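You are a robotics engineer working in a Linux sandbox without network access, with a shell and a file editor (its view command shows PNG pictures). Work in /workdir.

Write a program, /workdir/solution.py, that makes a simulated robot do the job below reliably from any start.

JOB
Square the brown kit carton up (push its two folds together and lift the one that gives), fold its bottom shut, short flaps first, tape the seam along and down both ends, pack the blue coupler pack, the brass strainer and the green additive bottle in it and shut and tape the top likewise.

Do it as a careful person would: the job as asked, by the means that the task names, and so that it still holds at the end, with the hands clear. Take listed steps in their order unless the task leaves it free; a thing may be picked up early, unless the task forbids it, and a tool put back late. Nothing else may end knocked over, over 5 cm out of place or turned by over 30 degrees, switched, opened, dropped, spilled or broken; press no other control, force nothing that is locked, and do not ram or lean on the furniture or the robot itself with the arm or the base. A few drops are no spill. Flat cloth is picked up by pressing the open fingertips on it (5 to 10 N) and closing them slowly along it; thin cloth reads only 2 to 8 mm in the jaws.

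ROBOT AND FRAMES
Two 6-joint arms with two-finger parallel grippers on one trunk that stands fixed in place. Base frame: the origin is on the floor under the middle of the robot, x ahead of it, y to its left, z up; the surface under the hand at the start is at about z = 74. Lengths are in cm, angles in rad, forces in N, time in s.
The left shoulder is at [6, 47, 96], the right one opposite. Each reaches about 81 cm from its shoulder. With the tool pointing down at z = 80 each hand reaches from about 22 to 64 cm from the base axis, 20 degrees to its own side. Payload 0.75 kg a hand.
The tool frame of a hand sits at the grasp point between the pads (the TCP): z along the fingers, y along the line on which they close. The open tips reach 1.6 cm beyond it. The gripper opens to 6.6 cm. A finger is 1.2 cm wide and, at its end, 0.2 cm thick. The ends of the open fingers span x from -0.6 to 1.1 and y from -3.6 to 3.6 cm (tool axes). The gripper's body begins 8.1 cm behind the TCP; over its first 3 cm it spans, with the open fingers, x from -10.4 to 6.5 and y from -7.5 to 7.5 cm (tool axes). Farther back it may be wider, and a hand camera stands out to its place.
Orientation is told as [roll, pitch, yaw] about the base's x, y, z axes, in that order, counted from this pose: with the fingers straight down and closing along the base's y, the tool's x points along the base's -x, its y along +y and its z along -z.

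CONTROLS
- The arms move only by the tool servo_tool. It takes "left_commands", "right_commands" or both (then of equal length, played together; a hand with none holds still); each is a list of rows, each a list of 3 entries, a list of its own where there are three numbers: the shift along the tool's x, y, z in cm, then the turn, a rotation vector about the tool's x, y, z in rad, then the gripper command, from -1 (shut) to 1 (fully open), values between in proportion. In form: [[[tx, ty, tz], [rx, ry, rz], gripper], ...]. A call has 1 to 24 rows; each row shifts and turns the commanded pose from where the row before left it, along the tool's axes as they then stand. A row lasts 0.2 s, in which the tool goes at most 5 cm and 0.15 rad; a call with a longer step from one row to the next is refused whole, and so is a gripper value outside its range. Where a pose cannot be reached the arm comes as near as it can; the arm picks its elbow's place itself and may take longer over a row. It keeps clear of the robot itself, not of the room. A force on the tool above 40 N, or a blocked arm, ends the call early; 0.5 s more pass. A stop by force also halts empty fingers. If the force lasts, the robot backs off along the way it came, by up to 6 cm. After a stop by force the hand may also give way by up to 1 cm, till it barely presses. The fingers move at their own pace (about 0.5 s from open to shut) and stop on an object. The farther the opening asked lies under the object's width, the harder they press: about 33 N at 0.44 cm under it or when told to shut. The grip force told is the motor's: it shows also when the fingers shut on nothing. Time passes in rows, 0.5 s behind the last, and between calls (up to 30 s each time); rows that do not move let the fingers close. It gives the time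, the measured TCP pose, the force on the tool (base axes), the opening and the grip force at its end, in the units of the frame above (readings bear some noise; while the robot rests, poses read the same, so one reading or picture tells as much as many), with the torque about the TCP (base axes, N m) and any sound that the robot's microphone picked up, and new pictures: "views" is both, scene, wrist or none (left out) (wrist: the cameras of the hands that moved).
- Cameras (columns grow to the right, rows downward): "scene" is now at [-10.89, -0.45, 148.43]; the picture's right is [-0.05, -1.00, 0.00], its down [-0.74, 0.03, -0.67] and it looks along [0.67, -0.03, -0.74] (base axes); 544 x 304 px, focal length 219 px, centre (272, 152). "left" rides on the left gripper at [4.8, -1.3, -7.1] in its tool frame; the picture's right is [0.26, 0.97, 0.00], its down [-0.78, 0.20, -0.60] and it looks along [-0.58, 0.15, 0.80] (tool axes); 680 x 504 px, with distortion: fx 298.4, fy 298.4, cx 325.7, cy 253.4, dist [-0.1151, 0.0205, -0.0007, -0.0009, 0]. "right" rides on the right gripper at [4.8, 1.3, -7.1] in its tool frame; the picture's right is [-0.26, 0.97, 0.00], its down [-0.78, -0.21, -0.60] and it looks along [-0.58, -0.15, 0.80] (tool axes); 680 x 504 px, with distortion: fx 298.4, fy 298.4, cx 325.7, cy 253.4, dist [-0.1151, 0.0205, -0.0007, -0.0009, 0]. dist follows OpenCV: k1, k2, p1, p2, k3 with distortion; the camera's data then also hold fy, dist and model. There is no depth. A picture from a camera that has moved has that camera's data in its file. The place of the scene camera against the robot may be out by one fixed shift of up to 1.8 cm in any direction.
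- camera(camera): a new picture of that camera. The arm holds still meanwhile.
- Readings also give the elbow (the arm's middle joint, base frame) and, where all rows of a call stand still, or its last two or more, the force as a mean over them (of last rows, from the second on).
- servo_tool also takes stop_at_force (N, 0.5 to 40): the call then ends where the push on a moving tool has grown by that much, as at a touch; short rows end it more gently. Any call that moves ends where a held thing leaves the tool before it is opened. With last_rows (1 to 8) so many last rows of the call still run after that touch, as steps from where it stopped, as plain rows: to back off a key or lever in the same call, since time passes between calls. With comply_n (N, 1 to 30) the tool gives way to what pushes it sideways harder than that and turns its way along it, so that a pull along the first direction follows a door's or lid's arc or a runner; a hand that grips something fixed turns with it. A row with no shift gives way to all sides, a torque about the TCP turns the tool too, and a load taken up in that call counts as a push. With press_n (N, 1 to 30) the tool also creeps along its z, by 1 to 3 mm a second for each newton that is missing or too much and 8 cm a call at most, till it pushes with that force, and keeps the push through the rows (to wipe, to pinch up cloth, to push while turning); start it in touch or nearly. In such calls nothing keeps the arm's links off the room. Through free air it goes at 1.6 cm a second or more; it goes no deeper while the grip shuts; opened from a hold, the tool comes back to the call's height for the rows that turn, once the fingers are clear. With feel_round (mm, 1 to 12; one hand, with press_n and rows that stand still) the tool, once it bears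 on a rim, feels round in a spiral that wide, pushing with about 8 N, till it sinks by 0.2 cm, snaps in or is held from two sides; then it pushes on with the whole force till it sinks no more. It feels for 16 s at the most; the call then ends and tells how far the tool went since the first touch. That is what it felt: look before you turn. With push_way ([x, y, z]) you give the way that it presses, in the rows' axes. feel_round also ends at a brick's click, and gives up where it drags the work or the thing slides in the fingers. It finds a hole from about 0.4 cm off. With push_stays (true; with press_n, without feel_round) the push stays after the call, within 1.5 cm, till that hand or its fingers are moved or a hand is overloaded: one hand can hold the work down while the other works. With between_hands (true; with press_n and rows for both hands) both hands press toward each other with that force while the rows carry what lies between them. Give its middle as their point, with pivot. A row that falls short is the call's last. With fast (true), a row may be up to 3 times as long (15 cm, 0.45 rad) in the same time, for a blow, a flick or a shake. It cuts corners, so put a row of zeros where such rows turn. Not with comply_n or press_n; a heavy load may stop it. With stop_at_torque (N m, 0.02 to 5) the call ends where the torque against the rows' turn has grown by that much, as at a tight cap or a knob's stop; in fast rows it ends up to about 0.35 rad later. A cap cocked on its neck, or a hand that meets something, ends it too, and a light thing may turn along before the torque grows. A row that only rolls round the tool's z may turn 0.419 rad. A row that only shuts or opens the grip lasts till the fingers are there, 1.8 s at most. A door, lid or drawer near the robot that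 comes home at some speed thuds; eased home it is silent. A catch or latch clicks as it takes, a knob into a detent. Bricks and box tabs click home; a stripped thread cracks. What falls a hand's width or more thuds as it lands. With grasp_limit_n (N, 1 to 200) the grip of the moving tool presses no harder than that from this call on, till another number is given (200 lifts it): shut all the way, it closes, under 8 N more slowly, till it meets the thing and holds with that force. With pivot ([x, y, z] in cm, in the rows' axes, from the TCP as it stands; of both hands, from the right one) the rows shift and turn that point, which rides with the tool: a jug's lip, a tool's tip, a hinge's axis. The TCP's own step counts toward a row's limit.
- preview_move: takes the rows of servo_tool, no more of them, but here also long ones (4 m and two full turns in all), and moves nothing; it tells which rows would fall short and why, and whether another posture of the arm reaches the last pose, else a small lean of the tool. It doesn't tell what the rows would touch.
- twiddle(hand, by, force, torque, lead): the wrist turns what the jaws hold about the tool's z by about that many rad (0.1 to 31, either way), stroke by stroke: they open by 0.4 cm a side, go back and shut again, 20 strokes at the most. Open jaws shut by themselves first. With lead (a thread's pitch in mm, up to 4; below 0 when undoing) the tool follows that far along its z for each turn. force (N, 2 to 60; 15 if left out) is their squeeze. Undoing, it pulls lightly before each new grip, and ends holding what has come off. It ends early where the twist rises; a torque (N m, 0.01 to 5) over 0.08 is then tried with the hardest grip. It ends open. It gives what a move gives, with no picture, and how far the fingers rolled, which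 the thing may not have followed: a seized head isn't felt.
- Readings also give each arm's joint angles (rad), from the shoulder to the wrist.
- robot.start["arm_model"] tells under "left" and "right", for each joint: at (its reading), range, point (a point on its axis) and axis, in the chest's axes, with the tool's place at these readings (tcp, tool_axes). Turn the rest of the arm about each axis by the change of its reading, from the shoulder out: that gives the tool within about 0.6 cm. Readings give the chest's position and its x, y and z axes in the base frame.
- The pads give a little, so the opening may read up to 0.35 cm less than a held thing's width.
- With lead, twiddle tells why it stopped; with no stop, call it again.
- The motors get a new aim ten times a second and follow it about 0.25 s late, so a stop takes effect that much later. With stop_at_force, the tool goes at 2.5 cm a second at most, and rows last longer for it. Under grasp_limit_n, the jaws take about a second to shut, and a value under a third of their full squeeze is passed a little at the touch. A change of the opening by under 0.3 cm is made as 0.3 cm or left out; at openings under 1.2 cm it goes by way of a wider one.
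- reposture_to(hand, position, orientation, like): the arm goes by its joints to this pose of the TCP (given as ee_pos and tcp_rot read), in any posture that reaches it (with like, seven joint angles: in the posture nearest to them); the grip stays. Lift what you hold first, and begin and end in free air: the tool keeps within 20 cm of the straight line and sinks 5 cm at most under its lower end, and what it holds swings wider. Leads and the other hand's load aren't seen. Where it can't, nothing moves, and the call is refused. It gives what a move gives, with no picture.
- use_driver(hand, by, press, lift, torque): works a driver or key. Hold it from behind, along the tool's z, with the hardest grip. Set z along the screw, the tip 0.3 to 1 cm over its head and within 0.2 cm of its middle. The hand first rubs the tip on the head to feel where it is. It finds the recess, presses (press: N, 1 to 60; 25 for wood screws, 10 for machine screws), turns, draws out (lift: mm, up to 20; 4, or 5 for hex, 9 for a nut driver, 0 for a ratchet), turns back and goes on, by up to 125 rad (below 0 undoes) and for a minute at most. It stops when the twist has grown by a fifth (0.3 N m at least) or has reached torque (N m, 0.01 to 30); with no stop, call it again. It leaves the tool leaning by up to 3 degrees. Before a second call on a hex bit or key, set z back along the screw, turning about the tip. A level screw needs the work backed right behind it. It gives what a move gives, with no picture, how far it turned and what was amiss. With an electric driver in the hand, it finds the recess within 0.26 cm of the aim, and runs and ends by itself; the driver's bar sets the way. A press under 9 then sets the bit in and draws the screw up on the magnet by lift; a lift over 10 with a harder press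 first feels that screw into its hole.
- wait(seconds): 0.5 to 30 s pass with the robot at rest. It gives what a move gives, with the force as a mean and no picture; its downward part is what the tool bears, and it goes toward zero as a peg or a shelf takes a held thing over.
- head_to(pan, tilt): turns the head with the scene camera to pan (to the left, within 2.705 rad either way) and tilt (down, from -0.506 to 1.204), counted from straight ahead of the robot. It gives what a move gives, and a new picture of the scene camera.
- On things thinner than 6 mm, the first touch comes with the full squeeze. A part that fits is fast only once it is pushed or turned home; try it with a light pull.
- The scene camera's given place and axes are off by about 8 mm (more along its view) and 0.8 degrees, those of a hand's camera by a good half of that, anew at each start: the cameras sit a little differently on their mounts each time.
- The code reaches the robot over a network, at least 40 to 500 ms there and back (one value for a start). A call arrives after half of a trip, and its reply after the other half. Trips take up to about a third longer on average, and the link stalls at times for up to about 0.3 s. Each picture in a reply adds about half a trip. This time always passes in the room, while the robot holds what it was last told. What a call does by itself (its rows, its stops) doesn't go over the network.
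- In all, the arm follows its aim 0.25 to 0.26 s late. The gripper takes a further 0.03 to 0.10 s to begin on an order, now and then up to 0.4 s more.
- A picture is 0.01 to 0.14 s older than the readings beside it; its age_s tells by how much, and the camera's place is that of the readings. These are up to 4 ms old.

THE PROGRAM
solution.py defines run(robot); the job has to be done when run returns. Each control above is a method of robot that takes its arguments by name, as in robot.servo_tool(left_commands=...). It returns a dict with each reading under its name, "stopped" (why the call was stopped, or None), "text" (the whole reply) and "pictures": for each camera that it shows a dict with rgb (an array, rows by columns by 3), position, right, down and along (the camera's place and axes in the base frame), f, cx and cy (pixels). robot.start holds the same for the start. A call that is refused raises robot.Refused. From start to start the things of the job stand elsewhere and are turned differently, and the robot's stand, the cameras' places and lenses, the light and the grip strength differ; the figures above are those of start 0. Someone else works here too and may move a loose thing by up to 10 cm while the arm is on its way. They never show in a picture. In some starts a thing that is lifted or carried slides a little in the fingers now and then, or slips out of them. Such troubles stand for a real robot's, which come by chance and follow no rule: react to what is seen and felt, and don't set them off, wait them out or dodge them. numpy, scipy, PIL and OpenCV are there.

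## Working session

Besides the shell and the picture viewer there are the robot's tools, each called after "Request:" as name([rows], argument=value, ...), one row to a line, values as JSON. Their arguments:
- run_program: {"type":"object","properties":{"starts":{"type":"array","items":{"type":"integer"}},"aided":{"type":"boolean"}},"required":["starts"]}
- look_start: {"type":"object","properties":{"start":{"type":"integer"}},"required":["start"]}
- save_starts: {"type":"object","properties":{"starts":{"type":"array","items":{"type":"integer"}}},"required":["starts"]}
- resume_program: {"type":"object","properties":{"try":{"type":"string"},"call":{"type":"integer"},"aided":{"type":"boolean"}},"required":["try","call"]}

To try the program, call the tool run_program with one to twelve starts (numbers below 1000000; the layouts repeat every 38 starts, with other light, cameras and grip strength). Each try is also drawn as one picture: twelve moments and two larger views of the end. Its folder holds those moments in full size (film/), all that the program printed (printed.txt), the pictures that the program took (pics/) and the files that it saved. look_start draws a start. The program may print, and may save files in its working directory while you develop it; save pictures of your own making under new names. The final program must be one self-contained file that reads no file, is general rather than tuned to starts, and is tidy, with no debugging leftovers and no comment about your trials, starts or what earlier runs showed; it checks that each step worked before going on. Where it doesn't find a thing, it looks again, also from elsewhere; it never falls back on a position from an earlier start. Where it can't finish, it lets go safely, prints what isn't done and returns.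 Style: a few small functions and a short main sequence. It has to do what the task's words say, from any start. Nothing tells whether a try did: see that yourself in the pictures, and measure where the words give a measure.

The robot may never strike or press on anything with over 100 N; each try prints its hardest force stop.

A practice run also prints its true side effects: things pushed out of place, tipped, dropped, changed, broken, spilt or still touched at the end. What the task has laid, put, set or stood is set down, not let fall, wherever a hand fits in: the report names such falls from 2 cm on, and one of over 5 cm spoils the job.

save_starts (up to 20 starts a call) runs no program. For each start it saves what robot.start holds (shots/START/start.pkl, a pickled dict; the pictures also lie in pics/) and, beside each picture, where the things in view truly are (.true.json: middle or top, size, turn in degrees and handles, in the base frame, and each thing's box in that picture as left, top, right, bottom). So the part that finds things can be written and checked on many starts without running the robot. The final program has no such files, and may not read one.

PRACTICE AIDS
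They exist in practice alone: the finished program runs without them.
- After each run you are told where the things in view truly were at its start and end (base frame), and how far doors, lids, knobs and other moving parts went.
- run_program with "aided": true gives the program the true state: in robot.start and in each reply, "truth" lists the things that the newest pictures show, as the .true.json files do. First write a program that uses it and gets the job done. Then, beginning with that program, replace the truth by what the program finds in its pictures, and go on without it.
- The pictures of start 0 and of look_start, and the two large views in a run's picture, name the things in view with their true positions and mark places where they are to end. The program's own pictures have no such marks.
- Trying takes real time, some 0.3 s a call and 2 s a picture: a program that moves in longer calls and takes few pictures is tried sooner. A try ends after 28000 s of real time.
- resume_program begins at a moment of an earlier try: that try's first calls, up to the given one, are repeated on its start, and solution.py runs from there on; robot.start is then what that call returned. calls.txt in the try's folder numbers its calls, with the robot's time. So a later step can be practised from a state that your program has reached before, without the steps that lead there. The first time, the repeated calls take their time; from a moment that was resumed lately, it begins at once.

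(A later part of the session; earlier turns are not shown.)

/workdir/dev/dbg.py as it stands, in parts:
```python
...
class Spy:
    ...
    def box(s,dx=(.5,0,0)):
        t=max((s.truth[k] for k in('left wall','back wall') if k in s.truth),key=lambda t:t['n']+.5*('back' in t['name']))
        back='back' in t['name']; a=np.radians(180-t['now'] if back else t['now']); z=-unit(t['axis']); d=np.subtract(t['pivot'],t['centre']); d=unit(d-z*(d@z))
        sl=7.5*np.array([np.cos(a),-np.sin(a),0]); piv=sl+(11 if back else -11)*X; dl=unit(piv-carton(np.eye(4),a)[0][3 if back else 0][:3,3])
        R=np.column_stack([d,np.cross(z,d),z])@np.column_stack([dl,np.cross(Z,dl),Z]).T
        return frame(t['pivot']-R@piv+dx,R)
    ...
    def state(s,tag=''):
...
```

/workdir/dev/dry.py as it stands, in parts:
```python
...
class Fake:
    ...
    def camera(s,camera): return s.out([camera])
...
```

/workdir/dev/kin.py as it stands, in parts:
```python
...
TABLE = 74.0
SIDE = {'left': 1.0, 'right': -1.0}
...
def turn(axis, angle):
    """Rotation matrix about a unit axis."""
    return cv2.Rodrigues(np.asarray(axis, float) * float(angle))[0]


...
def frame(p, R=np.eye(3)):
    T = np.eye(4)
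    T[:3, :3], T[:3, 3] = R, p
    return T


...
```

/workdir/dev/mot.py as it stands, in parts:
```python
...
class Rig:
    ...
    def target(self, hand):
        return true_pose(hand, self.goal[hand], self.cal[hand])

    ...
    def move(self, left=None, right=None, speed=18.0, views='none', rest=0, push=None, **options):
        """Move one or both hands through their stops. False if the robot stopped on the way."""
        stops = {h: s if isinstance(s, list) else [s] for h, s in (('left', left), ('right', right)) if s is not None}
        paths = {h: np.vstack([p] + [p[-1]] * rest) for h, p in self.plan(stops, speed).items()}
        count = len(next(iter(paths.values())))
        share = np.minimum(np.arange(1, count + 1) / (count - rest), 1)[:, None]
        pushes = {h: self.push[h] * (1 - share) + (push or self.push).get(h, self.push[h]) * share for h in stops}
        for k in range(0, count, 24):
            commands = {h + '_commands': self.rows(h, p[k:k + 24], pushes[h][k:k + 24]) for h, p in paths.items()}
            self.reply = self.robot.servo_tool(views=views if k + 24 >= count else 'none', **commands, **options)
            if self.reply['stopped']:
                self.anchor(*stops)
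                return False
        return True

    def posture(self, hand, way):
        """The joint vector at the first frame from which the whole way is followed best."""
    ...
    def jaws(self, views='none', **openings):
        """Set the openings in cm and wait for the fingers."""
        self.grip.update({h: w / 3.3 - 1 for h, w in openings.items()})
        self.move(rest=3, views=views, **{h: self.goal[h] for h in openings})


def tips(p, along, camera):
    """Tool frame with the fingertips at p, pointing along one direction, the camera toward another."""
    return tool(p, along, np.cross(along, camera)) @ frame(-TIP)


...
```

```bash
cd /workdir; cat > dev/e10.py <<'E'
def clasp(T,h,gap,y,z):
    s=-SIDE[h]; return T@tips([s*(11.36+gap),y,z],[-s,0,0],-Z)
def main(rig,spy):
    T0=spy.box()
    rig.grip.update(left=1,right=1)
    y0=np.arctan2(T0[1,0],T0[0,0])
    def at(t,z): return frame(np.r_[T0[:2,3],TABLE+z],turn(Z,y0)@turn(X,-np.pi/2*(1+t)))
    way=[at(0,z) for z in (15,18,21,24)]+[at(t,17.5) for t in (.25,.5,.75)]+[at(1,15),at(1,13.3)]
    rig.move(**{h:rig.posture(h,[frame(6*Z)@clasp(T0,h,5,-1.3,0)]+[clasp(T,h,0,-1.3,0) for T in [T0]+way]) for h in SIDE})
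    rig.move(speed=8,**{h:[clasp(T0,h,3,-1.3,0),clasp(T0,h,0,-1.3,0)] for h in SIDE})
    sq=lambda T,f:{h:SIDE[h]*f*T[:3,0] for h in SIDE}
    rig.move(speed=.3,push=sq(T0,9),**{h:clasp(T0,h,-.1,-1.3,0) for h in SIDE})
    for T in way:
        rig.move(speed=10,push=sq(T,9),**{h:clasp(T,h,-.1,-1.3,0) for h in SIDE}); spy.state('flip')
        if T[2,3]>88 and spy.box()[2,3]<83: print(rig.reply['text'][-500:]); return
E
./mk -r 25 68 e10 | tail -3
```

```text
chest axes: [[1.0, 0.0, 0.0], [0.0, 1.0, 0.0], [0.0, 0.0, 1.0]]
head pan, tilt: [-0.099, 0.88]
dry ok
```

Request:
resume_program(try="025_start19", call=68, aided=true)

```text
start 19: the program ran to its end; ended at 157 s after 12 calls; force stops 0; side effects: kit carton right is still touched; kit carton left is still touched; picture: runs/029_start19/film.png
truly, at the start (base frame, cm): brown kit carton middle [40.0, -7.5, 74.2], turned -90.0 degrees; blue coupler pack middle [53.9, 27.3, 75.7], turned -37.0 degrees; brown kit carton inside top [35.0, -7.5, 81.8], turned -90.0 degrees; brass strainer middle [57.4, 8.2, 75.2], turned 121.0 degrees; green additive bottle middle [30.4, 18.5, 77.9], turned 127.0 degrees; brown kit carton left bottom flap middle [31.0, -4.0, 74.8], turned to 0.0 degrees (shut 90.0, open 0.0); brown kit carton front bottom flap middle [30.6, -7.5, 74.2], turned to 0.0 degrees (shut 90.0, open 0.0); brown kit carton back bottom flap middle [30.6, -22.5, 75.1], turned to 0.0 degrees (shut 90.0, open 0.0); brown kit carton left wall middle [40.0, -4.0, 74.8], turned to 2.0 degrees (shut 90.0, open 0.0); brown kit carton back wall middle [40.0, -22.5, 75.1], turned to 178.0 degrees (shut 90.0, open 0.0); brown kit carton left top flap middle [49.0, -4.0, 74.8],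 turned to 0.0 degrees (shut 90.0, open 0.0); brown kit carton front top flap middle [49.4, -7.5, 74.2], turned to 0.0 degrees (shut 90.0, open 0.0); brown kit carton back top flap middle [49.4, -22.5, 75.1], turned to 0.0 degrees (shut 90.0, open 0.0)
truly, at the end (base frame, cm): brown kit carton middle [32.6, -8.0, 87.4], turned -90.0 degrees; blue coupler pack middle [53.9, 27.3, 75.7], turned -37.0 degrees; brown kit carton inside top [40.3, -8.0, 92.5], turned -90.0 degrees; green additive bottle middle [30.4, 18.5, 77.9], turned 127.0 degrees; brown kit carton left wall middle [40.3, 3.3, 87.5], turned to 90.9 degrees (shut 90.0, open 0.0); brown kit carton right wall middle [40.4, -19.1, 87.5], turned to 90.9 degrees (shut 90.0, open 0.0); brown kit carton left top flap middle [40.4, 3.3, 78.5], turned to -0.2 degrees (shut 90.0, open 0.0); brown kit carton right top flap middle [40.5, -19.0, 78.5], turned to 0.4 degrees (shut 90.0, open 0.0); brown kit carton right bottom flap middle [40.3, -19.1, 96.5], turned to 0.3 degrees (shut 90.0, open 0.0); brown kit carton left bottom flap middle [40.2, 3.3, 96.5], turned to 0.0 degrees (shut 90.0, open 0.0); brown kit carton back wall middle [48.0, -7.7, 87.6], turned to 89.1 degrees (shut 90.0, open 0.0); brown kit carton back top flap middle [48.1, -7.7, 78.2], turned to -0.0 degrees (shut 90.0, open 0.0); brown kit carton back bottom flap middle [47.9, -7.7, 97.0], turned to 0.1 degrees (shut 90.0, open 0.0); brown kit carton front top flap middle [32.8, -8.0, 78.0], turned to 0.5 degrees (shut 90.0, open 0.0); brown kit carton front bottom flap middle [32.6, -8.1, 96.8], turned to 0.6 degrees (shut 90.0, open 0.0); red tape gun middle [41.6, -50.1, 76.9], turned 5.0 degrees
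truly, parts that move: brown kit carton left bottom flap turns from 90 (shut) to 0 (open) degrees: 0 at the start, 0 to 0 on the way, 0 at the end; brown kit carton front bottom flap turns from 90 (shut) to 0 (open) degrees: 0 at the start, 0 to 0.6 on the way, 0.6 at the end; brown kit carton back bottom flap turns from 90 (shut) to 0 (open) degrees: 0 at the start, 0 to 0.1 on the way, 0.1 at the end; brown kit carton left wall turns from 90 (shut) to 0 (open) degrees: 2 at the start, 2 to 91.1 on the way, 90.9 at the end; brown kit carton back wall turns from 90 (shut) to 0 (open) degrees: 178 at the start, 88.9 to 178 on the way, 89.1 at the end; brown kit carton left top flap turns from 90 (shut) to 0 (open) degrees: 0 at the start, -0.2 to 0 on the way, -0.2 at the end; brown kit carton front top flap turns from 90 (shut) to 0 (open) degrees: 0 at the start, 0 to 0.5 on the way, 0.5 at the end; brown kit carton back top flap turns from 90 (shut) to 0 (open) degrees: 0 at the start, 0 to 0 on the way, -0 at the end
72 flip lew=88 riw=88 ton[40.2, -7.8, 81.0] y-89 t1 |l [40.7  4.9 90.1] e[-0.2 -0.1 -0.2] F[ 2.  4. -5.] w6.58 |r [ 41.3 -20.7  90.4] e[-0.1  0.   0.1] F[ 2. -6. -3.] w6.57
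73 flip lew=88 riw=88 ton[40.2, -7.8, 83.9] y-89 t1 |l [40.7  4.9 92.9] e[-0.2 -0.1 -0.4] F[ 3.  4. -4.] w6.60 |r [ 41.2 -20.7  93.2] e[-0.2  0.1 -0.1] F[ 3. -6. -3.] w6.57
74 flip lew=88 riw=88 ton[40.2, -7.8, 87.0] y-89 t1 |l [40.7  4.9 96. ] e[-0.2 -0.  -0.3] F[ 3.  4. -3.] w6.60 |r [ 41.2 -20.7  96.3] e[-0.2  0.1  0. ] F[ 3. -6. -3.] w6.57
75 flip lew=88 riw=88 ton[40.3, -7.9, 90.0] y-89 t1 |l [40.8  4.8 99. ] e[-0.1 -0.1 -0.3] F[-1. 11. -3.] w6.60 |r [ 41.3 -20.7  99.4] e[-0.1  0.   0.1] F[  0. -11.  -3.] w6.57
76 flip lew=90 riw=90 ton[37.3, -7.9, 84.3] y-89 t22 |l [41.3  4.9 92.8] e[-0.1 -0.1  0.2] F[-4. 10.  2.] w6.60 |r [ 41.8 -20.7  92.6] e[-0.1  0.   0. ] F[-3. -9.  2.] w6.57
77 flip lew=91 riw=91 ton[34.9, -8.0, 86.1] y-90 t44 |l [41.9  4.8 92.6] e[ 0.1 -0.1  0.4] F[-3. 10.  1.] w6.60 |r [ 42.2 -20.8  92.3] e[-0.1 -0.   0.1] F[-2. -9.  0.] w6.58
78 flip lew=91 riw=91 ton[33.2, -8.1, 88.6] y-90 t67 |l [42.   4.8 92.1] e[ 0.  -0.1  0.4] F[-3.  8.  1.] w6.60 |r [ 42.4 -20.7  91.8] e[-0.   0.   0.1] F[-3. -9.  1.] w6.57
79 flip lew=90 riw=90 ton[32.7, -8.0, 89.0] y-90 t89 |l [42.1  4.9 89. ] e[ 0.2 -0.1  0.3] F[-2. 10.  2.] w6.60 |r [ 42.6 -20.7  88.9] e[0.1 0.  0.2] F[-3. -7.  1.] w6.57
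80 flip lew=90 riw=90 ton[32.6, -8.0, 87.4] y-90 t89 |l [42.1  4.9 87.3] e[ 0.2 -0.   0.3] F[-4.  9.  0.] w6.60 |r [ 42.5 -20.7  87.2] e[0.1 0.  0.2] F[-3. -7.  2.] w6.57
```

```bash
cd /workdir; cat > dev/e11.py <<'E'
def clasp(T,h,gap,y,z,p=0):
    s=-SIDE[h]; return T@tips([s*(11.36+gap),y,z],[-s,0,np.tan(np.radians(p))],-Z)
def main(rig,spy):
    T=frame([40.86,-7.92,TABLE+14],turn(Z,np.radians(-89))@turn(X,-np.pi))
    sq=lambda T,f:{h:SIDE[h]*f*T[:3,0] for h in SIDE}
    for p in (0,10,20,25,30,35,40,45,55):
        rig.move(speed=10,push=sq(T,9),rest=2,**{h:clasp(T,h,-.1,-1.3,0,p) for h in SIDE}); spy.state(p)
E
NODRY=1 ./mk -r 29 80 e11 | tail -3
```

```text
resume runs/029_start19 80
```

Request:
resume_program(try="029_start19", call=80, aided=true)

```text
start 19: the program ran to its end; ended at 170 s after 9 calls; force stops 0; side effects: kit carton right is still touched; kit carton left is still touched; picture: runs/030_start19/film.png
truly, at the start (base frame, cm): brown kit carton middle [40.0, -7.5, 74.2], turned -90.0 degrees; blue coupler pack middle [53.9, 27.3, 75.7], turned -37.0 degrees; brown kit carton inside top [35.0, -7.5, 81.8], turned -90.0 degrees; brass strainer middle [57.4, 8.2, 75.2], turned 121.0 degrees; green additive bottle middle [30.4, 18.5, 77.9], turned 127.0 degrees; brown kit carton left bottom flap middle [31.0, -4.0, 74.8], turned to 0.0 degrees (shut 90.0, open 0.0); brown kit carton front bottom flap middle [30.6, -7.5, 74.2], turned to 0.0 degrees (shut 90.0, open 0.0); brown kit carton back bottom flap middle [30.6, -22.5, 75.1], turned to 0.0 degrees (shut 90.0, open 0.0); brown kit carton left wall middle [40.0, -4.0, 74.8], turned to 2.0 degrees (shut 90.0, open 0.0); brown kit carton back wall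 middle [40.0, -22.5, 75.1], turned to 178.0 degrees (shut 90.0, open 0.0); brown kit carton left top flap middle [49.0, -4.0, 74.8], turned to 0.0 degrees (shut 90.0, open 0.0); brown kit carton front top flap middle [49.4, -7.5, 74.2], turned to 0.0 degrees (shut 90.0, open 0.0); brown kit carton back top flap middle [49.4, -22.5, 75.1], turned to 0.0 degrees (shut 90.0, open 0.0)
truly, at the end (base frame, cm): brown kit carton middle [30.4, -8.2, 87.1], turned -59.0 degrees; blue coupler pack middle [53.9, 27.3, 75.7], turned -37.0 degrees; brown kit carton inside top [37.0, -4.3, 92.1], turned -59.0 degrees; brass strainer middle [57.4, 8.2, 75.2], turned 121.0 degrees; green additive bottle middle [30.4, 18.5, 77.9], turned 127.0 degrees; brown kit carton right wall middle [43.7, -17.6, 87.1], turned to 60.5 degrees (shut 90.0, open 0.0); brown kit carton right bottom flap middle [43.7, -17.5, 96.1], turned to 0.3 degrees (shut 90.0, open 0.0); brown kit carton left wall middle [32.4, 1.7, 87.1], turned to 60.5 degrees (shut 90.0, open 0.0); brown kit carton left bottom flap middle [32.4, 1.7, 96.1], turned to 0.0 degrees (shut 90.0, open 0.0); brown kit carton right top flap middle [43.7, -17.5, 78.2], turned to 0.4 degrees (shut 90.0, open 0.0); brown kit carton back wall middle [45.7, -7.6, 87.1], turned to 119.5 degrees (shut 90.0, open 0.0); brown kit carton back bottom flap middle [45.7, -7.6, 96.5], turned to 0.1 degrees (shut 90.0, open 0.0); brown kit carton left top flap middle [32.4, 1.7, 78.2], turned to -0.2 degrees (shut 90.0, open 0.0); brown kit carton back top flap middle [45.7, -7.6, 77.8], turned to -0.0 degrees (shut 90.0, open 0.0); brown kit carton front bottom flap middle [30.4, -8.2, 96.5], turned to 0.6 degrees (shut 90.0, open 0.0); brown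 kit carton front top flap middle [30.4, -8.2, 77.8], turned to 0.6 degrees (shut 90.0, open 0.0)
truly, parts that move: brown kit carton left bottom flap turns from 90 (shut) to 0 (open) degrees: 0 at the start, 0 to 0 on the way, 0 at the end; brown kit carton front bottom flap turns from 90 (shut) to 0 (open) degrees: 0 at the start, 0 to 0.6 on the way, 0.6 at the end; brown kit carton back bottom flap turns from 90 (shut) to 0 (open) degrees: 0 at the start, 0 to 0.1 on the way, 0.1 at the end; brown kit carton left wall turns from 90 (shut) to 0 (open) degrees: 2 at the start, 2 to 91.1 on the way, 60.5 at the end; brown kit carton back wall turns from 90 (shut) to 0 (open) degrees: 178 at the start, 88.9 to 178 on the way, 119.5 at the end; brown kit carton left top flap turns from 90 (shut) to 0 (open) degrees: 0 at the start, -0.2 to 0 on the way, -0.2 at the end; brown kit carton front top flap turns from 90 (shut) to 0 (open) degrees: 0 at the start, 0 to 0.6 on the way, 0.6 at the end; brown kit carton back top flap turns from 90 (shut) to 0 (open) degrees: 0 at the start, 0 to 0 on the way, -0 at the end
81 0 lew=90 riw=90 ton[32.5, -8.0, 87.5] y-89 t90 |l [41.9  4.9 87.2] e[-0.  -0.1 -0.5] F[ 2.  5. -3.] w6.60 |r [ 42.4 -20.7  87.3] e[ 0.1  0.1 -0.4] F[ 3. -6. -4.] w6.57
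82 10 lew=90 riw=90 ton[32.5, -8.0, 87.7] y-90 t90 |l [41.9  5.  87.6] e[-0.   0.  -0.3] F[ 3.  7. -5.] w6.60 |r [ 42.3 -20.8  87.8] e[-0.  -0.  -0.1] F[ 5. -9. -4.] w6.57
83 20 lew=90 riw=90 ton[32.7, -8.0, 87.1] y-89 t90 |l [42.1  5.  88.2] e[ 0.2  0.1 -0.1] F[-0. 12. -3.] w6.60 |r [ 42.4 -21.   88.1] e[ 0.  -0.2 -0.1] F[ 1. -8. -3.] w6.57
84 25 lew=90 riw=90 ton[32.7, -8.0, 87.1] y-89 t90 |l [42.3  5.1 88.3] e[ 0.3  0.1 -0.1] F[ 0. 10. -3.] w6.60 |r [ 42.5 -21.   88.4] e[ 0.1 -0.3 -0. ] F[ -0. -11.  -2.] w6.57
85 30 lew=90 riw=90 ton[32.7, -8.0, 87.1] y-89 t90 |l [42.2  5.1 88.4] e[ 0.3  0.2 -0.2] F[-0. 13. -3.] w6.60 |r [ 42.7 -21.   88.6] e[ 0.3 -0.3  0.1] F[  0. -12.  -2.] w6.57
86 35 lew=90 riw=90 ton[32.7, -8.0, 87.1] y-89 t90 |l [42.3  5.1 88.4] e[ 0.4  0.3 -0.2] F[-0. 13. -3.] w6.60 |r [ 42.7 -20.9  88.6] e[ 0.3 -0.3 -0. ] F[ -0. -14.  -2.] w6.57
87 40 lew=90 riw=90 ton[32.7, -8.0, 87.1] y-89 t90 |l [42.4  5.1 88.5] e[ 0.5  0.3 -0.3] F[-0. 12. -3.] w6.60 |r [ 42.6 -20.9  88.8] e[ 0.2 -0.4 -0. ] F[ -0. -12.  -2.] w6.57
88 45 lew=62 riw=62 ton[30.4, -8.2, 87.1] y-61 t90 |l [41.3  3.8 89.2] e[-0.6 -1.   0.2] F[-0.  2. -2.] w6.60 |r [ 42.2 -19.6  89.2] e[-0.2  0.9  0.3] F[ 0. -1. -3.] w6.57
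89 55 lew=60 riw=60 ton[30.4, -8.2, 87.1] y-59 t90 |l [41.4  3.5 89.8] e[-0.5 -1.   0.6] F[-3.  4.  1.] w6.60 |r [ 42.1 -19.4  89.5] e[-0.2  0.9  0.3] F[ 1. -1. -2.] w6.57
```

```bash
cd /workdir; cat > dev/e11.py <<'E'
def clasp(T,h,gap,y,z,p=0):
    s=-SIDE[h]; return T@tips([s*(11.36+gap),y,z],[-s,0,np.tan(np.radians(p))],-Z)
def main(rig,spy):
    at=lambda z,yaw,x=40.86,y=-7.92:frame([x,y,TABLE+z],turn(Z,np.radians(yaw))@turn(X,-np.pi))
    sq=lambda T,f:{h:SIDE[h]*f*T[:3,0] for h in SIDE}
    for T in [at(16,-89),at(14.5,-89),at(16,-89),at(15,-75),at(15,-60),at(15,-50,41,-10),at(13.3,-50,41,-10)]:
        rig.move(speed=8,push=sq(T,9),rest=10,**{h:clasp(T,h,-.1,-1.3,0) for h in SIDE}); spy.state()
    rig.move(speed=4,push=sq(T,0),views='scene',**{h:clasp(T,h,1.5,-1.3,0,15) for h in SIDE}); spy.state('rel'); T=spy.box()
    U=frame([T[0,3],T[1,3],TABLE+13.15+5.2],turn(Z,np.arctan2(T[1,0],T[0,0])))
    def fl(h,a,r):
        s=-SIDE[h]; lean=np.radians(np.interp(a,[0,90,145],[50,35,22])); a=np.radians(a)
        e=np.array([-s*np.sin(a),0,np.cos(a)]); n=np.array([s*np.cos(a),0,np.sin(a)])
        return U@tips(s*11.18*X+r*e+.6*n,[-s*np.sin(lean),0,-np.cos(lean)],Z)
    rig.grip.update(left=-.3,right=-.3)
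    rig.move(**{h:[fl(h,-25,4),fl(h,-10,5)] for h in SIDE})
    rig.move(speed=6,views='scene',rest=1,**{h:[fl(h,a,4.5) for a in (15,40,65,90)] for h in SIDE}); spy.state(90)
    rig.move(speed=6,views='scene',rest=1,**{h:[fl(h,a,4.5) for a in (65,40,20)] for h in SIDE}); spy.state('rel')
    rig.move(speed=6,views='both',rest=1,**{h:[fl(h,a,r) for a,r in ((40,4.5),(65,4.5),(90,4.2),(115,3.7),(140,3.2))] for h in SIDE}); spy.state(140)
    rig.move(speed=6,views='both',rest=1,**{h:[fl(h,a,4.) for a in (115,90,65,40)] for h in SIDE}); spy.state('rel')
E
./mk -r 29 80 e11 | tail -5
```

```text
  WARN 88 right {'limit[1]'}
  WARN 89 right {'limit[1]'}
  WARN 91 left {'limit[3]', 'plate'}
  WARN 92 left {'plate'}
dry ok
```

Request:
resume_program(try="029_start19", call=80, aided=true)

```text
start 19: the program ran to its end; ended at 181 s after 10 calls; force stops 0; side effects: none; picture: runs/031_start19/film.png
truly, at the start (base frame, cm): brown kit carton middle [40.0, -7.5, 74.2], turned -90.0 degrees; blue coupler pack middle [53.9, 27.3, 75.7], turned -37.0 degrees; brown kit carton inside top [35.0, -7.5, 81.8], turned -90.0 degrees; brass strainer middle [57.4, 8.2, 75.2], turned 121.0 degrees; green additive bottle middle [30.4, 18.5, 77.9], turned 127.0 degrees; brown kit carton left bottom flap middle [31.0, -4.0, 74.8], turned to 0.0 degrees (shut 90.0, open 0.0); brown kit carton front bottom flap middle [30.6, -7.5, 74.2], turned to 0.0 degrees (shut 90.0, open 0.0); brown kit carton back bottom flap middle [30.6, -22.5, 75.1], turned to 0.0 degrees (shut 90.0, open 0.0); brown kit carton left wall middle [40.0, -4.0, 74.8], turned to 2.0 degrees (shut 90.0, open 0.0); brown kit carton back wall middle [40.0, -22.5, 75.1], turned to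 178.0 degrees (shut 90.0, open 0.0); brown kit carton left top flap middle [49.0, -4.0, 74.8], turned to 0.0 degrees (shut 90.0, open 0.0); brown kit carton front top flap middle [49.4, -7.5, 74.2], turned to 0.0 degrees (shut 90.0, open 0.0); brown kit carton back top flap middle [49.4, -22.5, 75.1], turned to 0.0 degrees (shut 90.0, open 0.0)
truly, at the end (base frame, cm): brown kit carton middle [30.2, -14.6, 87.1], turned -32.0 degrees; blue coupler pack middle [53.9, 27.3, 75.7], turned -37.0 degrees; brown kit carton inside top [34.3, -8.2, 92.1], turned -32.0 degrees; brass strainer middle [57.4, 8.2, 75.2], turned 121.0 degrees; brown kit carton right wall middle [45.5, -15.8, 87.1], turned to 71.5 degrees (shut 90.0, open 0.0); brown kit carton left wall middle [26.7, -3.7, 87.1], turned to 71.5 degrees (shut 90.0, open 0.0); brown kit carton right top flap middle [45.5, -15.7, 78.2], turned to 0.4 degrees (shut 90.0, open 0.0); brown kit carton left bottom flap middle [26.7, -3.7, 96.1], turned to 0.0 degrees (shut 90.0, open 0.0); brown kit carton left top flap middle [26.7, -3.7, 78.2], turned to -0.2 degrees (shut 90.0, open 0.0); brown kit carton right bottom flap middle [45.5, -15.8, 96.1], turned to 0.3 degrees (shut 90.0, open 0.0); brown kit carton back wall middle [42.0, -4.8, 87.1], turned to 108.5 degrees (shut 90.0, open 0.0); brown kit carton back top flap middle [42.0, -4.8, 77.8], turned to 0.1 degrees (shut 90.0, open 0.0); brown kit carton front top flap middle [30.2, -14.6, 77.8], turned to 0.9 degrees (shut 90.0, open 0.0); brown kit carton back bottom flap middle [42.0, -4.8, 96.5], turned to 0.1 degrees (shut 90.0, open 0.0); brown kit carton front bottom flap middle [30.2, -14.6, 96.5], turned to 0.7 degrees (shut 90.0, open 0.0); leaflet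 middle [77.9, -15.0, 87.3], turned -90.0 degrees
truly, parts that move: brown kit carton left bottom flap turns from 90 (shut) to 0 (open) degrees: 0 at the start, 0 to 0 on the way, 0 at the end; brown kit carton front bottom flap turns from 90 (shut) to 0 (open) degrees: 0 at the start, 0 to 0.7 on the way, 0.7 at the end; brown kit carton back bottom flap turns from 90 (shut) to 0 (open) degrees: 0 at the start, 0 to 0.1 on the way, 0.1 at the end; brown kit carton left wall turns from 90 (shut) to 0 (open) degrees: 2 at the start, 2 to 91.9 on the way, 71.5 at the end; brown kit carton back wall turns from 90 (shut) to 0 (open) degrees: 178 at the start, 88.1 to 178 on the way, 108.5 at the end; brown kit carton left top flap turns from 90 (shut) to 0 (open) degrees: 0 at the start, -0.2 to 0 on the way, -0.2 at the end; brown kit carton front top flap turns from 90 (shut) to 0 (open) degrees: 0 at the start, 0 to 0.9 on the way, 0.9 at the end; brown kit carton back top flap turns from 90 (shut) to 0 (open) degrees: 0 at the start, 0 to 0.1 on the way, 0.1 at the end
 ton[32.4, -8.0, 89.7] y-90 t89 |l [41.8  4.9 89.4] e[-0.1 -0.1 -0.3] F[ 3.  5. -4.] w6.60 |r [ 42.3 -20.7  89.5] e[-0.1  0.1 -0.2] F[ 3. -4. -4.] w6.57
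84  lew=91 riw=91 ton[32.8, -9.8, 88.8] y-76 t89 |l [38.9  4.9 88.6] e[ 0.1  0.  -0.1] F[ 1.  4. -4.] w6.60 |r [ 45.4 -19.9  88.8] e[-0.1  0.1  0.1] F[-1. -8.  2.] w6.57
85  lew=91 riw=91 ton[33.7, -11.7, 88.8] y-62 t89 |l [35.7  3.9 88.6] e[ 0.2  0.1 -0.1] F[-2.  5. -4.] w6.60 |r [ 48.4 -18.4  88.9] e[0.  0.  0.2] F[ 0. -8.  1.] w6.57
  MSG 86 left hand out of reach, approached as far as the arm can row 7 (row 7: the arm would meet the robot's body; short by 2.5 cm and 0.14 rad)
  MSG 87 left hand out of reach, approached as far as the arm can row 1 (row 1: the arm would meet the robot's body; short by 2.9 cm and 0.157 rad)
88  lew=71 riw=71 ton[30.2, -14.6, 87.1] y-32 t90 |l [21.7 -0.1 87. ] e[-12.1  -0.7  -1.7] F[-1.  1.  2.] w6.60 |r [ 48.  -17.2  88.9] e[-2.6  1.7 -2.3] F[-4. -2.  1.] w6.57
  MSG 89 left hand out of reach, approached as far as the arm can row 1 (row 1: the arm would meet the robot's body; short by 0.7 cm and 0.017 rad)
89  lew=71 riw=71 ton[30.2, -14.6, 87.1] y-32 t90 |l [21.7 -0.1 87. ] e[-12.1  -0.7   0. ] F[-2.  1.  1.] w6.60 |r [ 48.  -17.2  88.8] e[-2.8  1.7 -3. ] F[-6. -1.  2.] w6.57
90 rel lew=71 riw=71 ton[30.2, -14.6, 87.1] y-32 t90 |l [21.6  2.  87.5] e[-11.1   0.    0. ] F[ 0. -2. -4.] w6.60 |r [ 48.7 -20.3  84.4] e[-2.6 -0.1 -3.1] F[ 6.  2. -3.] w6.57
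Traceback (most recent call last):
  File "solution.py", line 567, in run
    try: main(rig,spy)
         ~~~~^^^^^^^^^
  File "solution.py", line 522, in main
    rig.move(**{h:[fl(h,-25,4),fl(h,-10,5)] for h in SIDE})
    ~~~~~~~~^^^^^^^^^^^^^^^^^^^^^^^^^^^^^^^^^^^^^^^^^^^^^^^
  File "solution.py", line 383, in move
    paths = {h: np.vstack([p] + [p[-1]] * rest) for h, p in self.plan(stops, speed).items()}
                                                            ~~~~~~~~~^^^^^^^^^^^^^^
  File "solution.py", line 353, in plan
    paths[h].extend(self.track(h, paths[h][-1], s[min(k, len(s) - 1)])[1:])
                    ~~~~~~~~~~^^^^^^^^^^^^^^^^^^^^^^^^^^^^^^^^^^^^^^^^
  File "solution.py", line 345, in track
    path.append(self.solve(hand, blend(start, stop, t), path[-1]))
                ~~~~~~~~~~^^^^^^^^^^^^^^^^^^^^^^^^^^^^^^^^^^^^^^^
  File "solution.py", line 336, in solve
    raise Stuck('the %s hand cannot reach %s' % (hand, T[:3, 3].round(1)))
<run_path>.Stuck: the right hand cannot reach [ 49.6 -18.3  94.2]
```

```bash
cd /workdir
python3 - <<'E'
s=open('dev/e11.py').read()
s=s.replace("[at(16,-89),at(14.5,-89),at(16,-89),at(15,-75),at(15,-60),at(15,-50,41,-10),at(13.3,-50,41,-10)]","[at(13.2,-60)]").replace("rest=10","rest=1")
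open('dev/e11.py','w').write(s)
s=open('dev/mot.py').read()
s=s.replace("            if self.reply['stopped']:","            if self.reply['stopped'] or any('out of reach' in key for key in self.reply):")
open('dev/mot.py','w').write(s)
E
./mk -r 31 85 e11 | tail -5
```

```text
resume runs/031_start19 85
  WARN 91 left {'limit[5]'}
  WARN 92 left {'limit[5]'}
dry ok
```

Request:
resume_program(try="031_start19", call=85, aided=true)

```text
start 19: the program ran to its end; ended at 190 s after 7 calls; force stops 0; side effects: none; picture: runs/032_start19/film.png
truly, at the start (base frame, cm): brown kit carton middle [40.0, -7.5, 74.2], turned -90.0 degrees; blue coupler pack middle [53.9, 27.3, 75.7], turned -37.0 degrees; brown kit carton inside top [35.0, -7.5, 81.8], turned -90.0 degrees; brass strainer middle [57.4, 8.2, 75.2], turned 121.0 degrees; green additive bottle middle [30.4, 18.5, 77.9], turned 127.0 degrees; brown kit carton left bottom flap middle [31.0, -4.0, 74.8], turned to 0.0 degrees (shut 90.0, open 0.0); brown kit carton front bottom flap middle [30.6, -7.5, 74.2], turned to 0.0 degrees (shut 90.0, open 0.0); brown kit carton back bottom flap middle [30.6, -22.5, 75.1], turned to 0.0 degrees (shut 90.0, open 0.0); brown kit carton left wall middle [40.0, -4.0, 74.8], turned to 2.0 degrees (shut 90.0, open 0.0); brown kit carton back wall middle [40.0, -22.5, 75.1], turned to 178.0 degrees (shut 90.0, open 0.0); brown kit carton left top flap middle [49.0, -4.0, 74.8], turned to 0.0 degrees (shut 90.0, open 0.0); brown kit carton front top flap middle [49.4, -7.5, 74.2], turned to 0.0 degrees (shut 90.0, open 0.0); brown kit carton back top flap middle [49.4, -22.5, 75.1], turned to 0.0 degrees (shut 90.0, open 0.0)
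truly, at the end (base frame, cm): brown kit carton middle [33.1, -11.0, 87.1], turned -61.0 degrees; blue coupler pack middle [53.9, 27.3, 75.7], turned -37.0 degrees; brown kit carton inside top [39.8, -7.3, 92.1], turned -61.0 degrees; brass strainer middle [57.4, 8.2, 75.2], turned 121.0 degrees; green additive bottle middle [27.7, 21.8, 77.9], turned 117.0 degrees; brown kit carton left bottom flap middle [36.1, -0.6, 94.3], turned to 58.3 degrees (shut 90.0, open 0.0); brown kit carton right bottom flap middle [43.8, -14.1, 93.8], turned to 67.4 degrees (shut 90.0, open 0.0); brown kit carton left wall middle [34.6, 2.3, 87.1], turned to 87.8 degrees (shut 90.0, open 0.0); brown kit carton right wall middle [45.4, -17.3, 87.1], turned to 87.8 degrees (shut 90.0, open 0.0); brown kit carton back bottom flap middle [46.8, -4.0, 96.5], turned to -0.0 degrees (shut 90.0, open 0.0); brown kit carton front bottom flap middle [33.2, -10.9, 96.5], turned to 0.4 degrees (shut 90.0, open 0.0); brown kit carton back wall middle [46.8, -4.0, 87.1], turned to 92.2 degrees (shut 90.0, open 0.0); brown kit carton left top flap middle [34.6, 2.3, 78.2], turned to -0.2 degrees (shut 90.0, open 0.0); brown kit carton right top flap middle [45.4, -17.3, 78.2], turned to 0.4 degrees (shut 90.0, open 0.0); brown kit carton front top flap middle [33.2, -10.9, 77.8], turned to 1.1 degrees (shut 90.0, open 0.0); brown kit carton back top flap middle [46.8, -4.0, 77.8], turned to 0.3 degrees (shut 90.0, open 0.0)
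truly, parts that move: brown kit carton left bottom flap turns from 90 (shut) to 0 (open) degrees: 0 at the start, 0 to 113 on the way, 58.3 at the end; brown kit carton front bottom flap turns from 90 (shut) to 0 (open) degrees: 0 at the start, 0 to 0.6 on the way, 0.4 at the end; brown kit carton back bottom flap turns from 90 (shut) to 0 (open) degrees: 0 at the start, 0 to 0.1 on the way, -0 at the end; brown kit carton left wall turns from 90 (shut) to 0 (open) degrees: 2 at the start, 2 to 91.9 on the way, 87.8 at the end; brown kit carton back wall turns from 90 (shut) to 0 (open) degrees: 178 at the start, 88.1 to 178 on the way, 92.2 at the end; brown kit carton left top flap turns from 90 (shut) to 0 (open) degrees: 0 at the start, -0.2 to 0 on the way, -0.2 at the end; brown kit carton front top flap turns from 90 (shut) to 0 (open) degrees: 0 at the start, 0 to 1.5 on the way, 1.1 at the end; brown kit carton back top flap turns from 90 (shut) to 0 (open) degrees: 0 at the start, -0.1 to 0.3 on the way, 0.3 at the end
86  lew=91 riw=91 ton[33.7, -11.7, 87.2] y-61 t89 |l [35.7  3.9 87.1] e[ 0.2 -0.   0.2] F[-8. 14.  2.] w6.60 |r [ 48.6 -18.4  87.1] e[ 0.1 -0.   0.2] F[  1. -13.   2.] w6.57
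87 rel frt=1 lew=91 riw=91 ton[33.4, -11.5, 87.1] y-61 t90 |l [34.9  5.5 87.2] e[ 0.1  0.2 -0.2] F[ 2. -2. -4.] w6.60 |r [ 49.1 -19.8  87.1] e[-0.1  0.  -0.2] F[ 4.  0. -2.] w6.57
89 90 frt=1 leb=80 lew=89 rib=79 riw=89 ton[33.4, -11.4, 87.1] y-61 t90 |l [37.1 -0.8 94.7] e[ 0.3 -0.   0.7] F[-4.  9.  4.] w2.33 |r [ 44.8 -15.1  94.5] e[ 0.5 -0.5  0.4] F[ 3. -3.  5.] w2.29
90 rel frt=1 leb=39 lew=89 rib=38 riw=89 ton[33.1, -11.2, 87.1] y-61 t90 |l [35.2  2.5 97.4] e[ 0.1  0.  -0.3] F[ 3. -4.  0.] w2.33 |r [ 46.2 -17.9  97.8] e[ 0.  -0.1  0.1] F[-5. -2. -1.] w2.26
91 140 frt=1 leb=113 lew=89 rib=130 riw=89 ton[33.1, -11.1, 87.1] y-61 t90 |l [36.4  0.3 93. ] e[ 0.4 -0.4  1.4] F[-1.  2.  7.] w2.33 |r [ 45.  -15.5  92.1] e[-0.2  0.5  0.5] F[0. 4. 6.] w2.26
92 rel frt=1 leb=58 lew=87 rib=67 riw=87 ton[33.1, -11.0, 87.1] y-61 t90 |l [35.8  1.4 96.5] e[ 0.1  0.  -0.3] F[ 2. -4. -0.] w2.33 |r [ 45.7 -16.8  96.8] e[ 0.1 -0.   0.1] F[-6. -2. -1.] w2.26
```

```bash
cd /workdir
cat > dev/e12.py <<'E'
def main(rig,spy):
    T=spy.box()
    U=frame([T[0,3],T[1,3],TABLE+13.15+5.55],turn(Z,np.arctan2(T[1,0],T[0,0])))
    def fl(h,a,r,up=0):
        s=SIDE[h]; a=np.radians(a)
        e=np.array([0,-s*np.sin(a),np.cos(a)]); n=np.array([0,s*np.cos(a),np.sin(a)])
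        return U@tips(s*7.68*Y+r*e+.6*n+up*Z,[.8,-.15,-1] if s>0 else [0,.6,-1],Y if s>0 else Z)
    rig.grip.update(left=-1,right=-.3)
    rig.move(**{h:frame(7*Z)@rig.target(h)@frame(-4*Z) for h in SIDE})
    rig.move(**{h:rig.posture(h,[fl(h,-20,6,5),fl(h,90,6)]) for h in SIDE})
    rig.move(speed=8,views='both',**{h:[fl(h,-20,6),fl(h,-3,6)] for h in SIDE})
    for a in (10,20,35,50,70,90):
        if not rig.move(speed=4,rest=1,views='scene',**{h:fl(h,a,6) for h in SIDE}): break
        spy.state(a)
E
./mk -r 32 92 e12 | tail -5
```

```text
resume runs/032_start19 92
dry ok
```

Request:
resume_program(try="032_start19", call=92, aided=true)

```text
start 19: the program ran to its end; ended at 211 s after 11 calls; force stops 0; side effects: kit carton front bottom is still touched; kit carton back bottom is still touched; picture: runs/033_start19/film.png
truly, at the start (base frame, cm): brown kit carton middle [40.0, -7.5, 74.2], turned -90.0 degrees; blue coupler pack middle [53.9, 27.3, 75.7], turned -37.0 degrees; brown kit carton inside top [35.0, -7.5, 81.8], turned -90.0 degrees; brass strainer middle [57.4, 8.2, 75.2], turned 121.0 degrees; green additive bottle middle [30.4, 18.5, 77.9], turned 127.0 degrees; brown kit carton left bottom flap middle [31.0, -4.0, 74.8], turned to 0.0 degrees (shut 90.0, open 0.0); brown kit carton front bottom flap middle [30.6, -7.5, 74.2], turned to 0.0 degrees (shut 90.0, open 0.0); brown kit carton back bottom flap middle [30.6, -22.5, 75.1], turned to 0.0 degrees (shut 90.0, open 0.0); brown kit carton left wall middle [40.0, -4.0, 74.8], turned to 2.0 degrees (shut 90.0, open 0.0); brown kit carton back wall middle [40.0, -22.5, 75.1], turned to 178.0 degrees (shut 90.0, open 0.0); brown kit carton left top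 flap middle [49.0, -4.0, 74.8], turned to 0.0 degrees (shut 90.0, open 0.0); brown kit carton front top flap middle [49.4, -7.5, 74.2], turned to 0.0 degrees (shut 90.0, open 0.0); brown kit carton back top flap middle [49.4, -22.5, 75.1], turned to 0.0 degrees (shut 90.0, open 0.0)
truly, at the end (base frame, cm): brown kit carton middle [38.4, -10.4, 87.1], turned -48.0 degrees; blue coupler pack middle [53.9, 27.3, 75.7], turned -37.0 degrees; brown kit carton inside top [44.2, -5.3, 92.1], turned -48.0 degrees; green additive bottle middle [27.7, 21.8, 77.9], turned 117.0 degrees; brown kit carton back bottom flap middle [49.8, -0.5, 96.5], turned to 4.5 degrees (shut 90.0, open 0.0); brown kit carton front bottom flap middle [38.6, -10.3, 96.5], turned to 3.1 degrees (shut 90.0, open 0.0); brown kit carton left bottom flap middle [39.0, 0.5, 94.3], turned to 58.2 degrees (shut 90.0, open 0.0); brown kit carton back wall middle [50.1, -0.3, 87.2], turned to 90.7 degrees (shut 90.0, open 0.0); brown kit carton right bottom flap middle [49.4, -11.1, 93.8], turned to 67.4 degrees (shut 90.0, open 0.0); brown kit carton left wall middle [36.8, 3.0, 87.1], turned to 89.3 degrees (shut 90.0, open 0.0); brown kit carton right wall middle [51.7, -13.7, 87.1], turned to 89.3 degrees (shut 90.0, open 0.0); brown kit carton front top flap middle [38.4, -10.4, 77.8], turned to -0.0 degrees (shut 90.0, open 0.0); brown kit carton back top flap middle [50.0, -0.3, 77.8], turned to 0.2 degrees (shut 90.0, open 0.0); brown kit carton left top flap middle [36.8, 3.0, 78.2], turned to -0.2 degrees (shut 90.0, open 0.0); brown kit carton right top flap middle [51.6, -13.7, 78.2], turned to 0.4 degrees (shut 90.0, open 0.0); leaflet middle [77.9, -15.0, 87.3], turned -90.0 degrees
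truly, parts that move: brown kit carton left bottom flap turns from 90 (shut) to 0 (open) degrees: 0 at the start, 0 to 113 on the way, 58.2 at the end; brown kit carton front bottom flap turns from 90 (shut) to 0 (open) degrees: 0 at the start, 0 to 4.5 on the way, 3.1 at the end; brown kit carton back bottom flap turns from 90 (shut) to 0 (open) degrees: 0 at the start, 0 to 5.9 on the way, 4.5 at the end; brown kit carton left wall turns from 90 (shut) to 0 (open) degrees: 2 at the start, 2 to 91.9 on the way, 89.3 at the end; brown kit carton back wall turns from 90 (shut) to 0 (open) degrees: 178 at the start, 88.1 to 178 on the way, 90.7 at the end; brown kit carton left top flap turns from 90 (shut) to 0 (open) degrees: 0 at the start, -0.2 to 0 on the way, -0.2 at the end; brown kit carton front top flap turns from 90 (shut) to 0 (open) degrees: 0 at the start, -4.9 to 1.5 on the way, -0 at the end; brown kit carton back top flap turns from 90 (shut) to 0 (open) degrees: 0 at the start, -0.1 to 8.1 on the way, 0.2 at the end
97 10 bab=5 frb=4 leb=58 lew=89 rib=67 riw=89 ton[34.7, -12.3, 87.1] y-54 t90 |l [47.3 -2.4 99.6] e[ 1.1  0.8 -0.4] F[10. -3.  1.] w0.00 |r [ 32.9 -11.5  99.6] e[-0.3 -0.  -0.3] F[-7. -7. -1.] w2.26
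98 20 bab=5 bat=2 frb=4 frt=-1 leb=58 lew=89 rib=67 riw=89 ton[35.3, -12.0, 87.1] y-53 t90 |l [47.8 -1.8 99.6] e[ 2.5  1.8 -0.2] F[16.  2.  2.] w0.00 |r [ 33.4 -11.   99.5] e[-0.7  0.1 -0.3] F[-14. -12.   2.] w2.23
99 35 bab=5 bat=2 frb=4 frt=-2 leb=58 lew=89 rib=67 riw=89 ton[36.4, -11.5, 87.1] y-51 t90 |l [48.5 -0.9 99.6] e[4.6 3.5 0.4] F[20.  9.  4.] w0.00 |r [ 34.3 -10.3  98.7] e[-1.1 -0.  -0.4] F[-19. -18.   3.] w2.22
100 50 bab=5 bat=8 frb=4 frt=-4 leb=58 lew=89 rib=67 riw=89 ton[37.8, -10.9, 87.1] y-49 t90 |l [49.5  0.1 99.7] e[6.6 5.1 1.4] F[24. 10.  7.] w0.00 |r [35.4 -9.8 98. ] e[-1.1 -0.1 -0.2] F[-21. -19.   5.] w2.21
  STOPPED 101 stopped in row 3 (left hand): the arm was blocked (hand on something outside); the commanded pose is now the measured one
```

```bash
cd /workdir
cat > dev/e13.py <<'E'
def main(rig,spy):
    T=spy.box()
    U=frame([T[0,3],T[1,3],TABLE+13.15+5.2],turn(Z,np.arctan2(T[1,0],T[0,0])))
    def P(h,x,z,lean):
        s=-SIDE[h]; return U@tips([s*x,0,z],[-s*np.tan(np.radians(lean)),0,-1],-Y)
    rig.move(**{h:frame(7*Z)@rig.target(h)@frame(-2*Z) for h in SIDE})
    rig.grip.update(left=1,right=1)
    rig.move(**{h:rig.posture(h,[P(h,10,7,10),P(h,11,-2,0)]) for h in SIDE})
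    rig.move(speed=6,rest=1,views='both',**{h:[P(h,10,0,5),P(h,10.3,-1.7,3)] for h in SIDE}); spy.state('down')
    for w in (5,4,3,2,1.3):
        rig.grip.update(left=w/3.3-1,right=w/3.3-1)
        rig.move(speed=6,rest=3,**{h:P(h,10.9,-1.8,3) for h in SIDE}); spy.state(w); print([rig.reply[h+'_grasp_force'] for h in SIDE])
    spy.camera(camera='scene')
    rig.jaws(left=6.6,right=6.6)
    rig.move(speed=6,rest=1,views='both',**{h:P(h,10.3,5,3) for h in SIDE}); spy.state('up')
E
./mk -r 32 92 e13 | tail -5
```

```text
[0.1, 0.1]
[0.1, 0.1]
[0.1, 0.1]
[0.1, 0.1]
dry ok
```

Request:
resume_program(try="032_start19", call=92, aided=true)

```text
start 19: the program ran to its end; ended at 211 s after 13 calls; force stops 0; side effects: none; picture: runs/034_start19/film.png
truly, at the start (base frame, cm): brown kit carton middle [40.0, -7.5, 74.2], turned -90.0 degrees; blue coupler pack middle [53.9, 27.3, 75.7], turned -37.0 degrees; brown kit carton inside top [35.0, -7.5, 81.8], turned -90.0 degrees; brass strainer middle [57.4, 8.2, 75.2], turned 121.0 degrees; green additive bottle middle [30.4, 18.5, 77.9], turned 127.0 degrees; brown kit carton left bottom flap middle [31.0, -4.0, 74.8], turned to 0.0 degrees (shut 90.0, open 0.0); brown kit carton front bottom flap middle [30.6, -7.5, 74.2], turned to 0.0 degrees (shut 90.0, open 0.0); brown kit carton back bottom flap middle [30.6, -22.5, 75.1], turned to 0.0 degrees (shut 90.0, open 0.0); brown kit carton left wall middle [40.0, -4.0, 74.8], turned to 2.0 degrees (shut 90.0, open 0.0); brown kit carton back wall middle [40.0, -22.5, 75.1], turned to 178.0 degrees (shut 90.0, open 0.0); brown kit carton left top flap middle [49.0, -4.0, 74.8], turned to 0.0 degrees (shut 90.0, open 0.0); brown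 kit carton front top flap middle [49.4, -7.5, 74.2], turned to 0.0 degrees (shut 90.0, open 0.0); brown kit carton back top flap middle [49.4, -22.5, 75.1], turned to 0.0 degrees (shut 90.0, open 0.0)
truly, at the end (base frame, cm): brown kit carton middle [33.1, -10.9, 87.1], turned -60.0 degrees; blue coupler pack middle [53.9, 27.3, 75.7], turned -37.0 degrees; brown kit carton inside top [39.7, -7.0, 92.1], turned -60.0 degrees; green additive bottle middle [27.7, 21.8, 77.9], turned 117.0 degrees; brown kit carton right bottom flap middle [43.6, -13.5, 92.8], turned to 83.0 degrees (shut 90.0, open 0.0); brown kit carton left bottom flap middle [36.0, -0.9, 92.3], turned to 89.8 degrees (shut 90.0, open 0.0); brown kit carton left wall middle [34.2, 2.5, 87.1], turned to 88.6 degrees (shut 90.0, open 0.0); brown kit carton right wall middle [45.4, -16.8, 87.1], turned to 88.6 degrees (shut 90.0, open 0.0); brown kit carton back bottom flap middle [46.5, -3.5, 96.5], turned to -0.0 degrees (shut 90.0, open 0.0); brown kit carton front bottom flap middle [33.1, -10.9, 96.5], turned to 0.4 degrees (shut 90.0, open 0.0); brown kit carton back wall middle [46.5, -3.5, 87.1], turned to 91.4 degrees (shut 90.0, open 0.0); brown kit carton left top flap middle [34.2, 2.5, 78.2], turned to -0.2 degrees (shut 90.0, open 0.0); brown kit carton right top flap middle [45.4, -16.8, 78.2], turned to 0.4 degrees (shut 90.0, open 0.0); brown kit carton back top flap middle [46.5, -3.5, 77.8], turned to 0.3 degrees (shut 90.0, open 0.0); brown kit carton front top flap middle [33.1, -10.9, 77.8], turned to 0.9 degrees (shut 90.0, open 0.0); leaflet middle [77.9, -15.0, 87.3], turned -90.0 degrees
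truly, parts that move: brown kit carton left bottom flap turns from 90 (shut) to 0 (open) degrees: 0 at the start, 0 to 153.5 on the way, 89.8 at the end; brown kit carton front bottom flap turns from 90 (shut) to 0 (open) degrees: 0 at the start, 0 to 0.4 on the way, 0.4 at the end; brown kit carton back bottom flap turns from 90 (shut) to 0 (open) degrees: 0 at the start, 0 to 0 on the way, -0 at the end; brown kit carton left wall turns from 90 (shut) to 0 (open) degrees: 2 at the start, 2 to 89.3 on the way, 88.6 at the end; brown kit carton back wall turns from 90 (shut) to 0 (open) degrees: 178 at the start, 90.7 to 178 on the way, 91.4 at the end; brown kit carton left top flap turns from 90 (shut) to 0 (open) degrees: 0 at the start, -0.2 to 0 on the way, -0.2 at the end; brown kit carton front top flap turns from 90 (shut) to 0 (open) degrees: 0 at the start, 0 to 1.1 on the way, 0.9 at the end; brown kit carton back top flap turns from 90 (shut) to 0 (open) degrees: 0 at the start, 0 to 0.3 on the way, 0.3 at the end
95 down frt=1 leb=105 lew=87 rib=105 riw=87 ton[33.1, -11.0, 87.1] y-61 t90 |l [35.9  1.7 93. ] e[ 0.2 -0.1  0.7] F[ 3. -2.  4.] w6.60 |r [ 45.8 -16.2  92.5] e[-0.   0.3  0.3] F[0. 2. 4.] w6.58
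96 5 frt=1 leb=126 lew=88 rib=114 riw=88 ton[33.1, -10.9, 87.1] y-60 t90 |l [35.5  2.1 91.8] e[ 0.2 -0.1 -0.4] F[  5. -10.   2.] w5.07 |r [ 45.7 -16.3  92.3] e[-0.4  0.7  0.2] F[3. 6. 2.] w5.05
[2.5, 2.0]
97 4 frt=1 leb=129 lew=88 rib=119 riw=88 ton[33.0, -10.7, 87.1] y-60 t90 |l [35.5  2.1 91.8] e[ 0.1 -0.1 -0.4] F[  5. -10.   1.] w4.05 |r [ 45.6 -16.2  92.3] e[-0.4  0.7  0.2] F[-1.  5.  2.] w4.12
[2.1, 2.3]
98 3 frt=1 leb=137 lew=89 rib=126 riw=89 ton[33.1, -10.9, 87.1] y-60 t90 |l [35.4  2.1 91.8] e[ 0.1 -0.1 -0.4] F[  6. -11.   1.] w3.12 |r [ 45.6 -16.1  92.2] e[-0.5  0.8  0. ] F[1. 7. 3.] w3.09
[2.3, 2.0]
99 2 frt=1 leb=147 lew=89 rib=131 riw=89 ton[33.1, -11.0, 87.2] y-60 t90 |l [35.5  2.2 91.8] e[ 0.1 -0.1 -0.3] F[ 1. -3. -2.] w2.10 |r [ 45.6 -16.1  92.2] e[-0.5  0.8  0. ] F[-2.  5.  1.] w2.10
[2.6, 4.1]
  STOPPED 100 stopped in row 1 (right hand): the held thing left the tool; the commanded pose is now the measured one
102 1.3 leb=153 lew=88 rib=144 riw=88 ton[33.1, -11.0, 87.2] y-60 t90 |l [35.6  2.2 91.9] e[-0.  0. -0.] F[-1.  1.  0.] w1.43 |r [ 45.8 -16.4  92.3] e[0. 0. 0.] F[3. 2. 2.] w1.44
[5.2, 5.7]
105 up leb=89 lew=88 rib=83 riw=88 ton[33.1, -10.9, 87.1] y-60 t90 |l [35.6  1.7 99.2] e[-0.1 -0.1  0.3] F[-4.  6. -3.] w6.60 |r [ 45.7 -16.4  99.1] e[-0.1  0.   0.1] F[-1. -0. -3.] w6.60
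```

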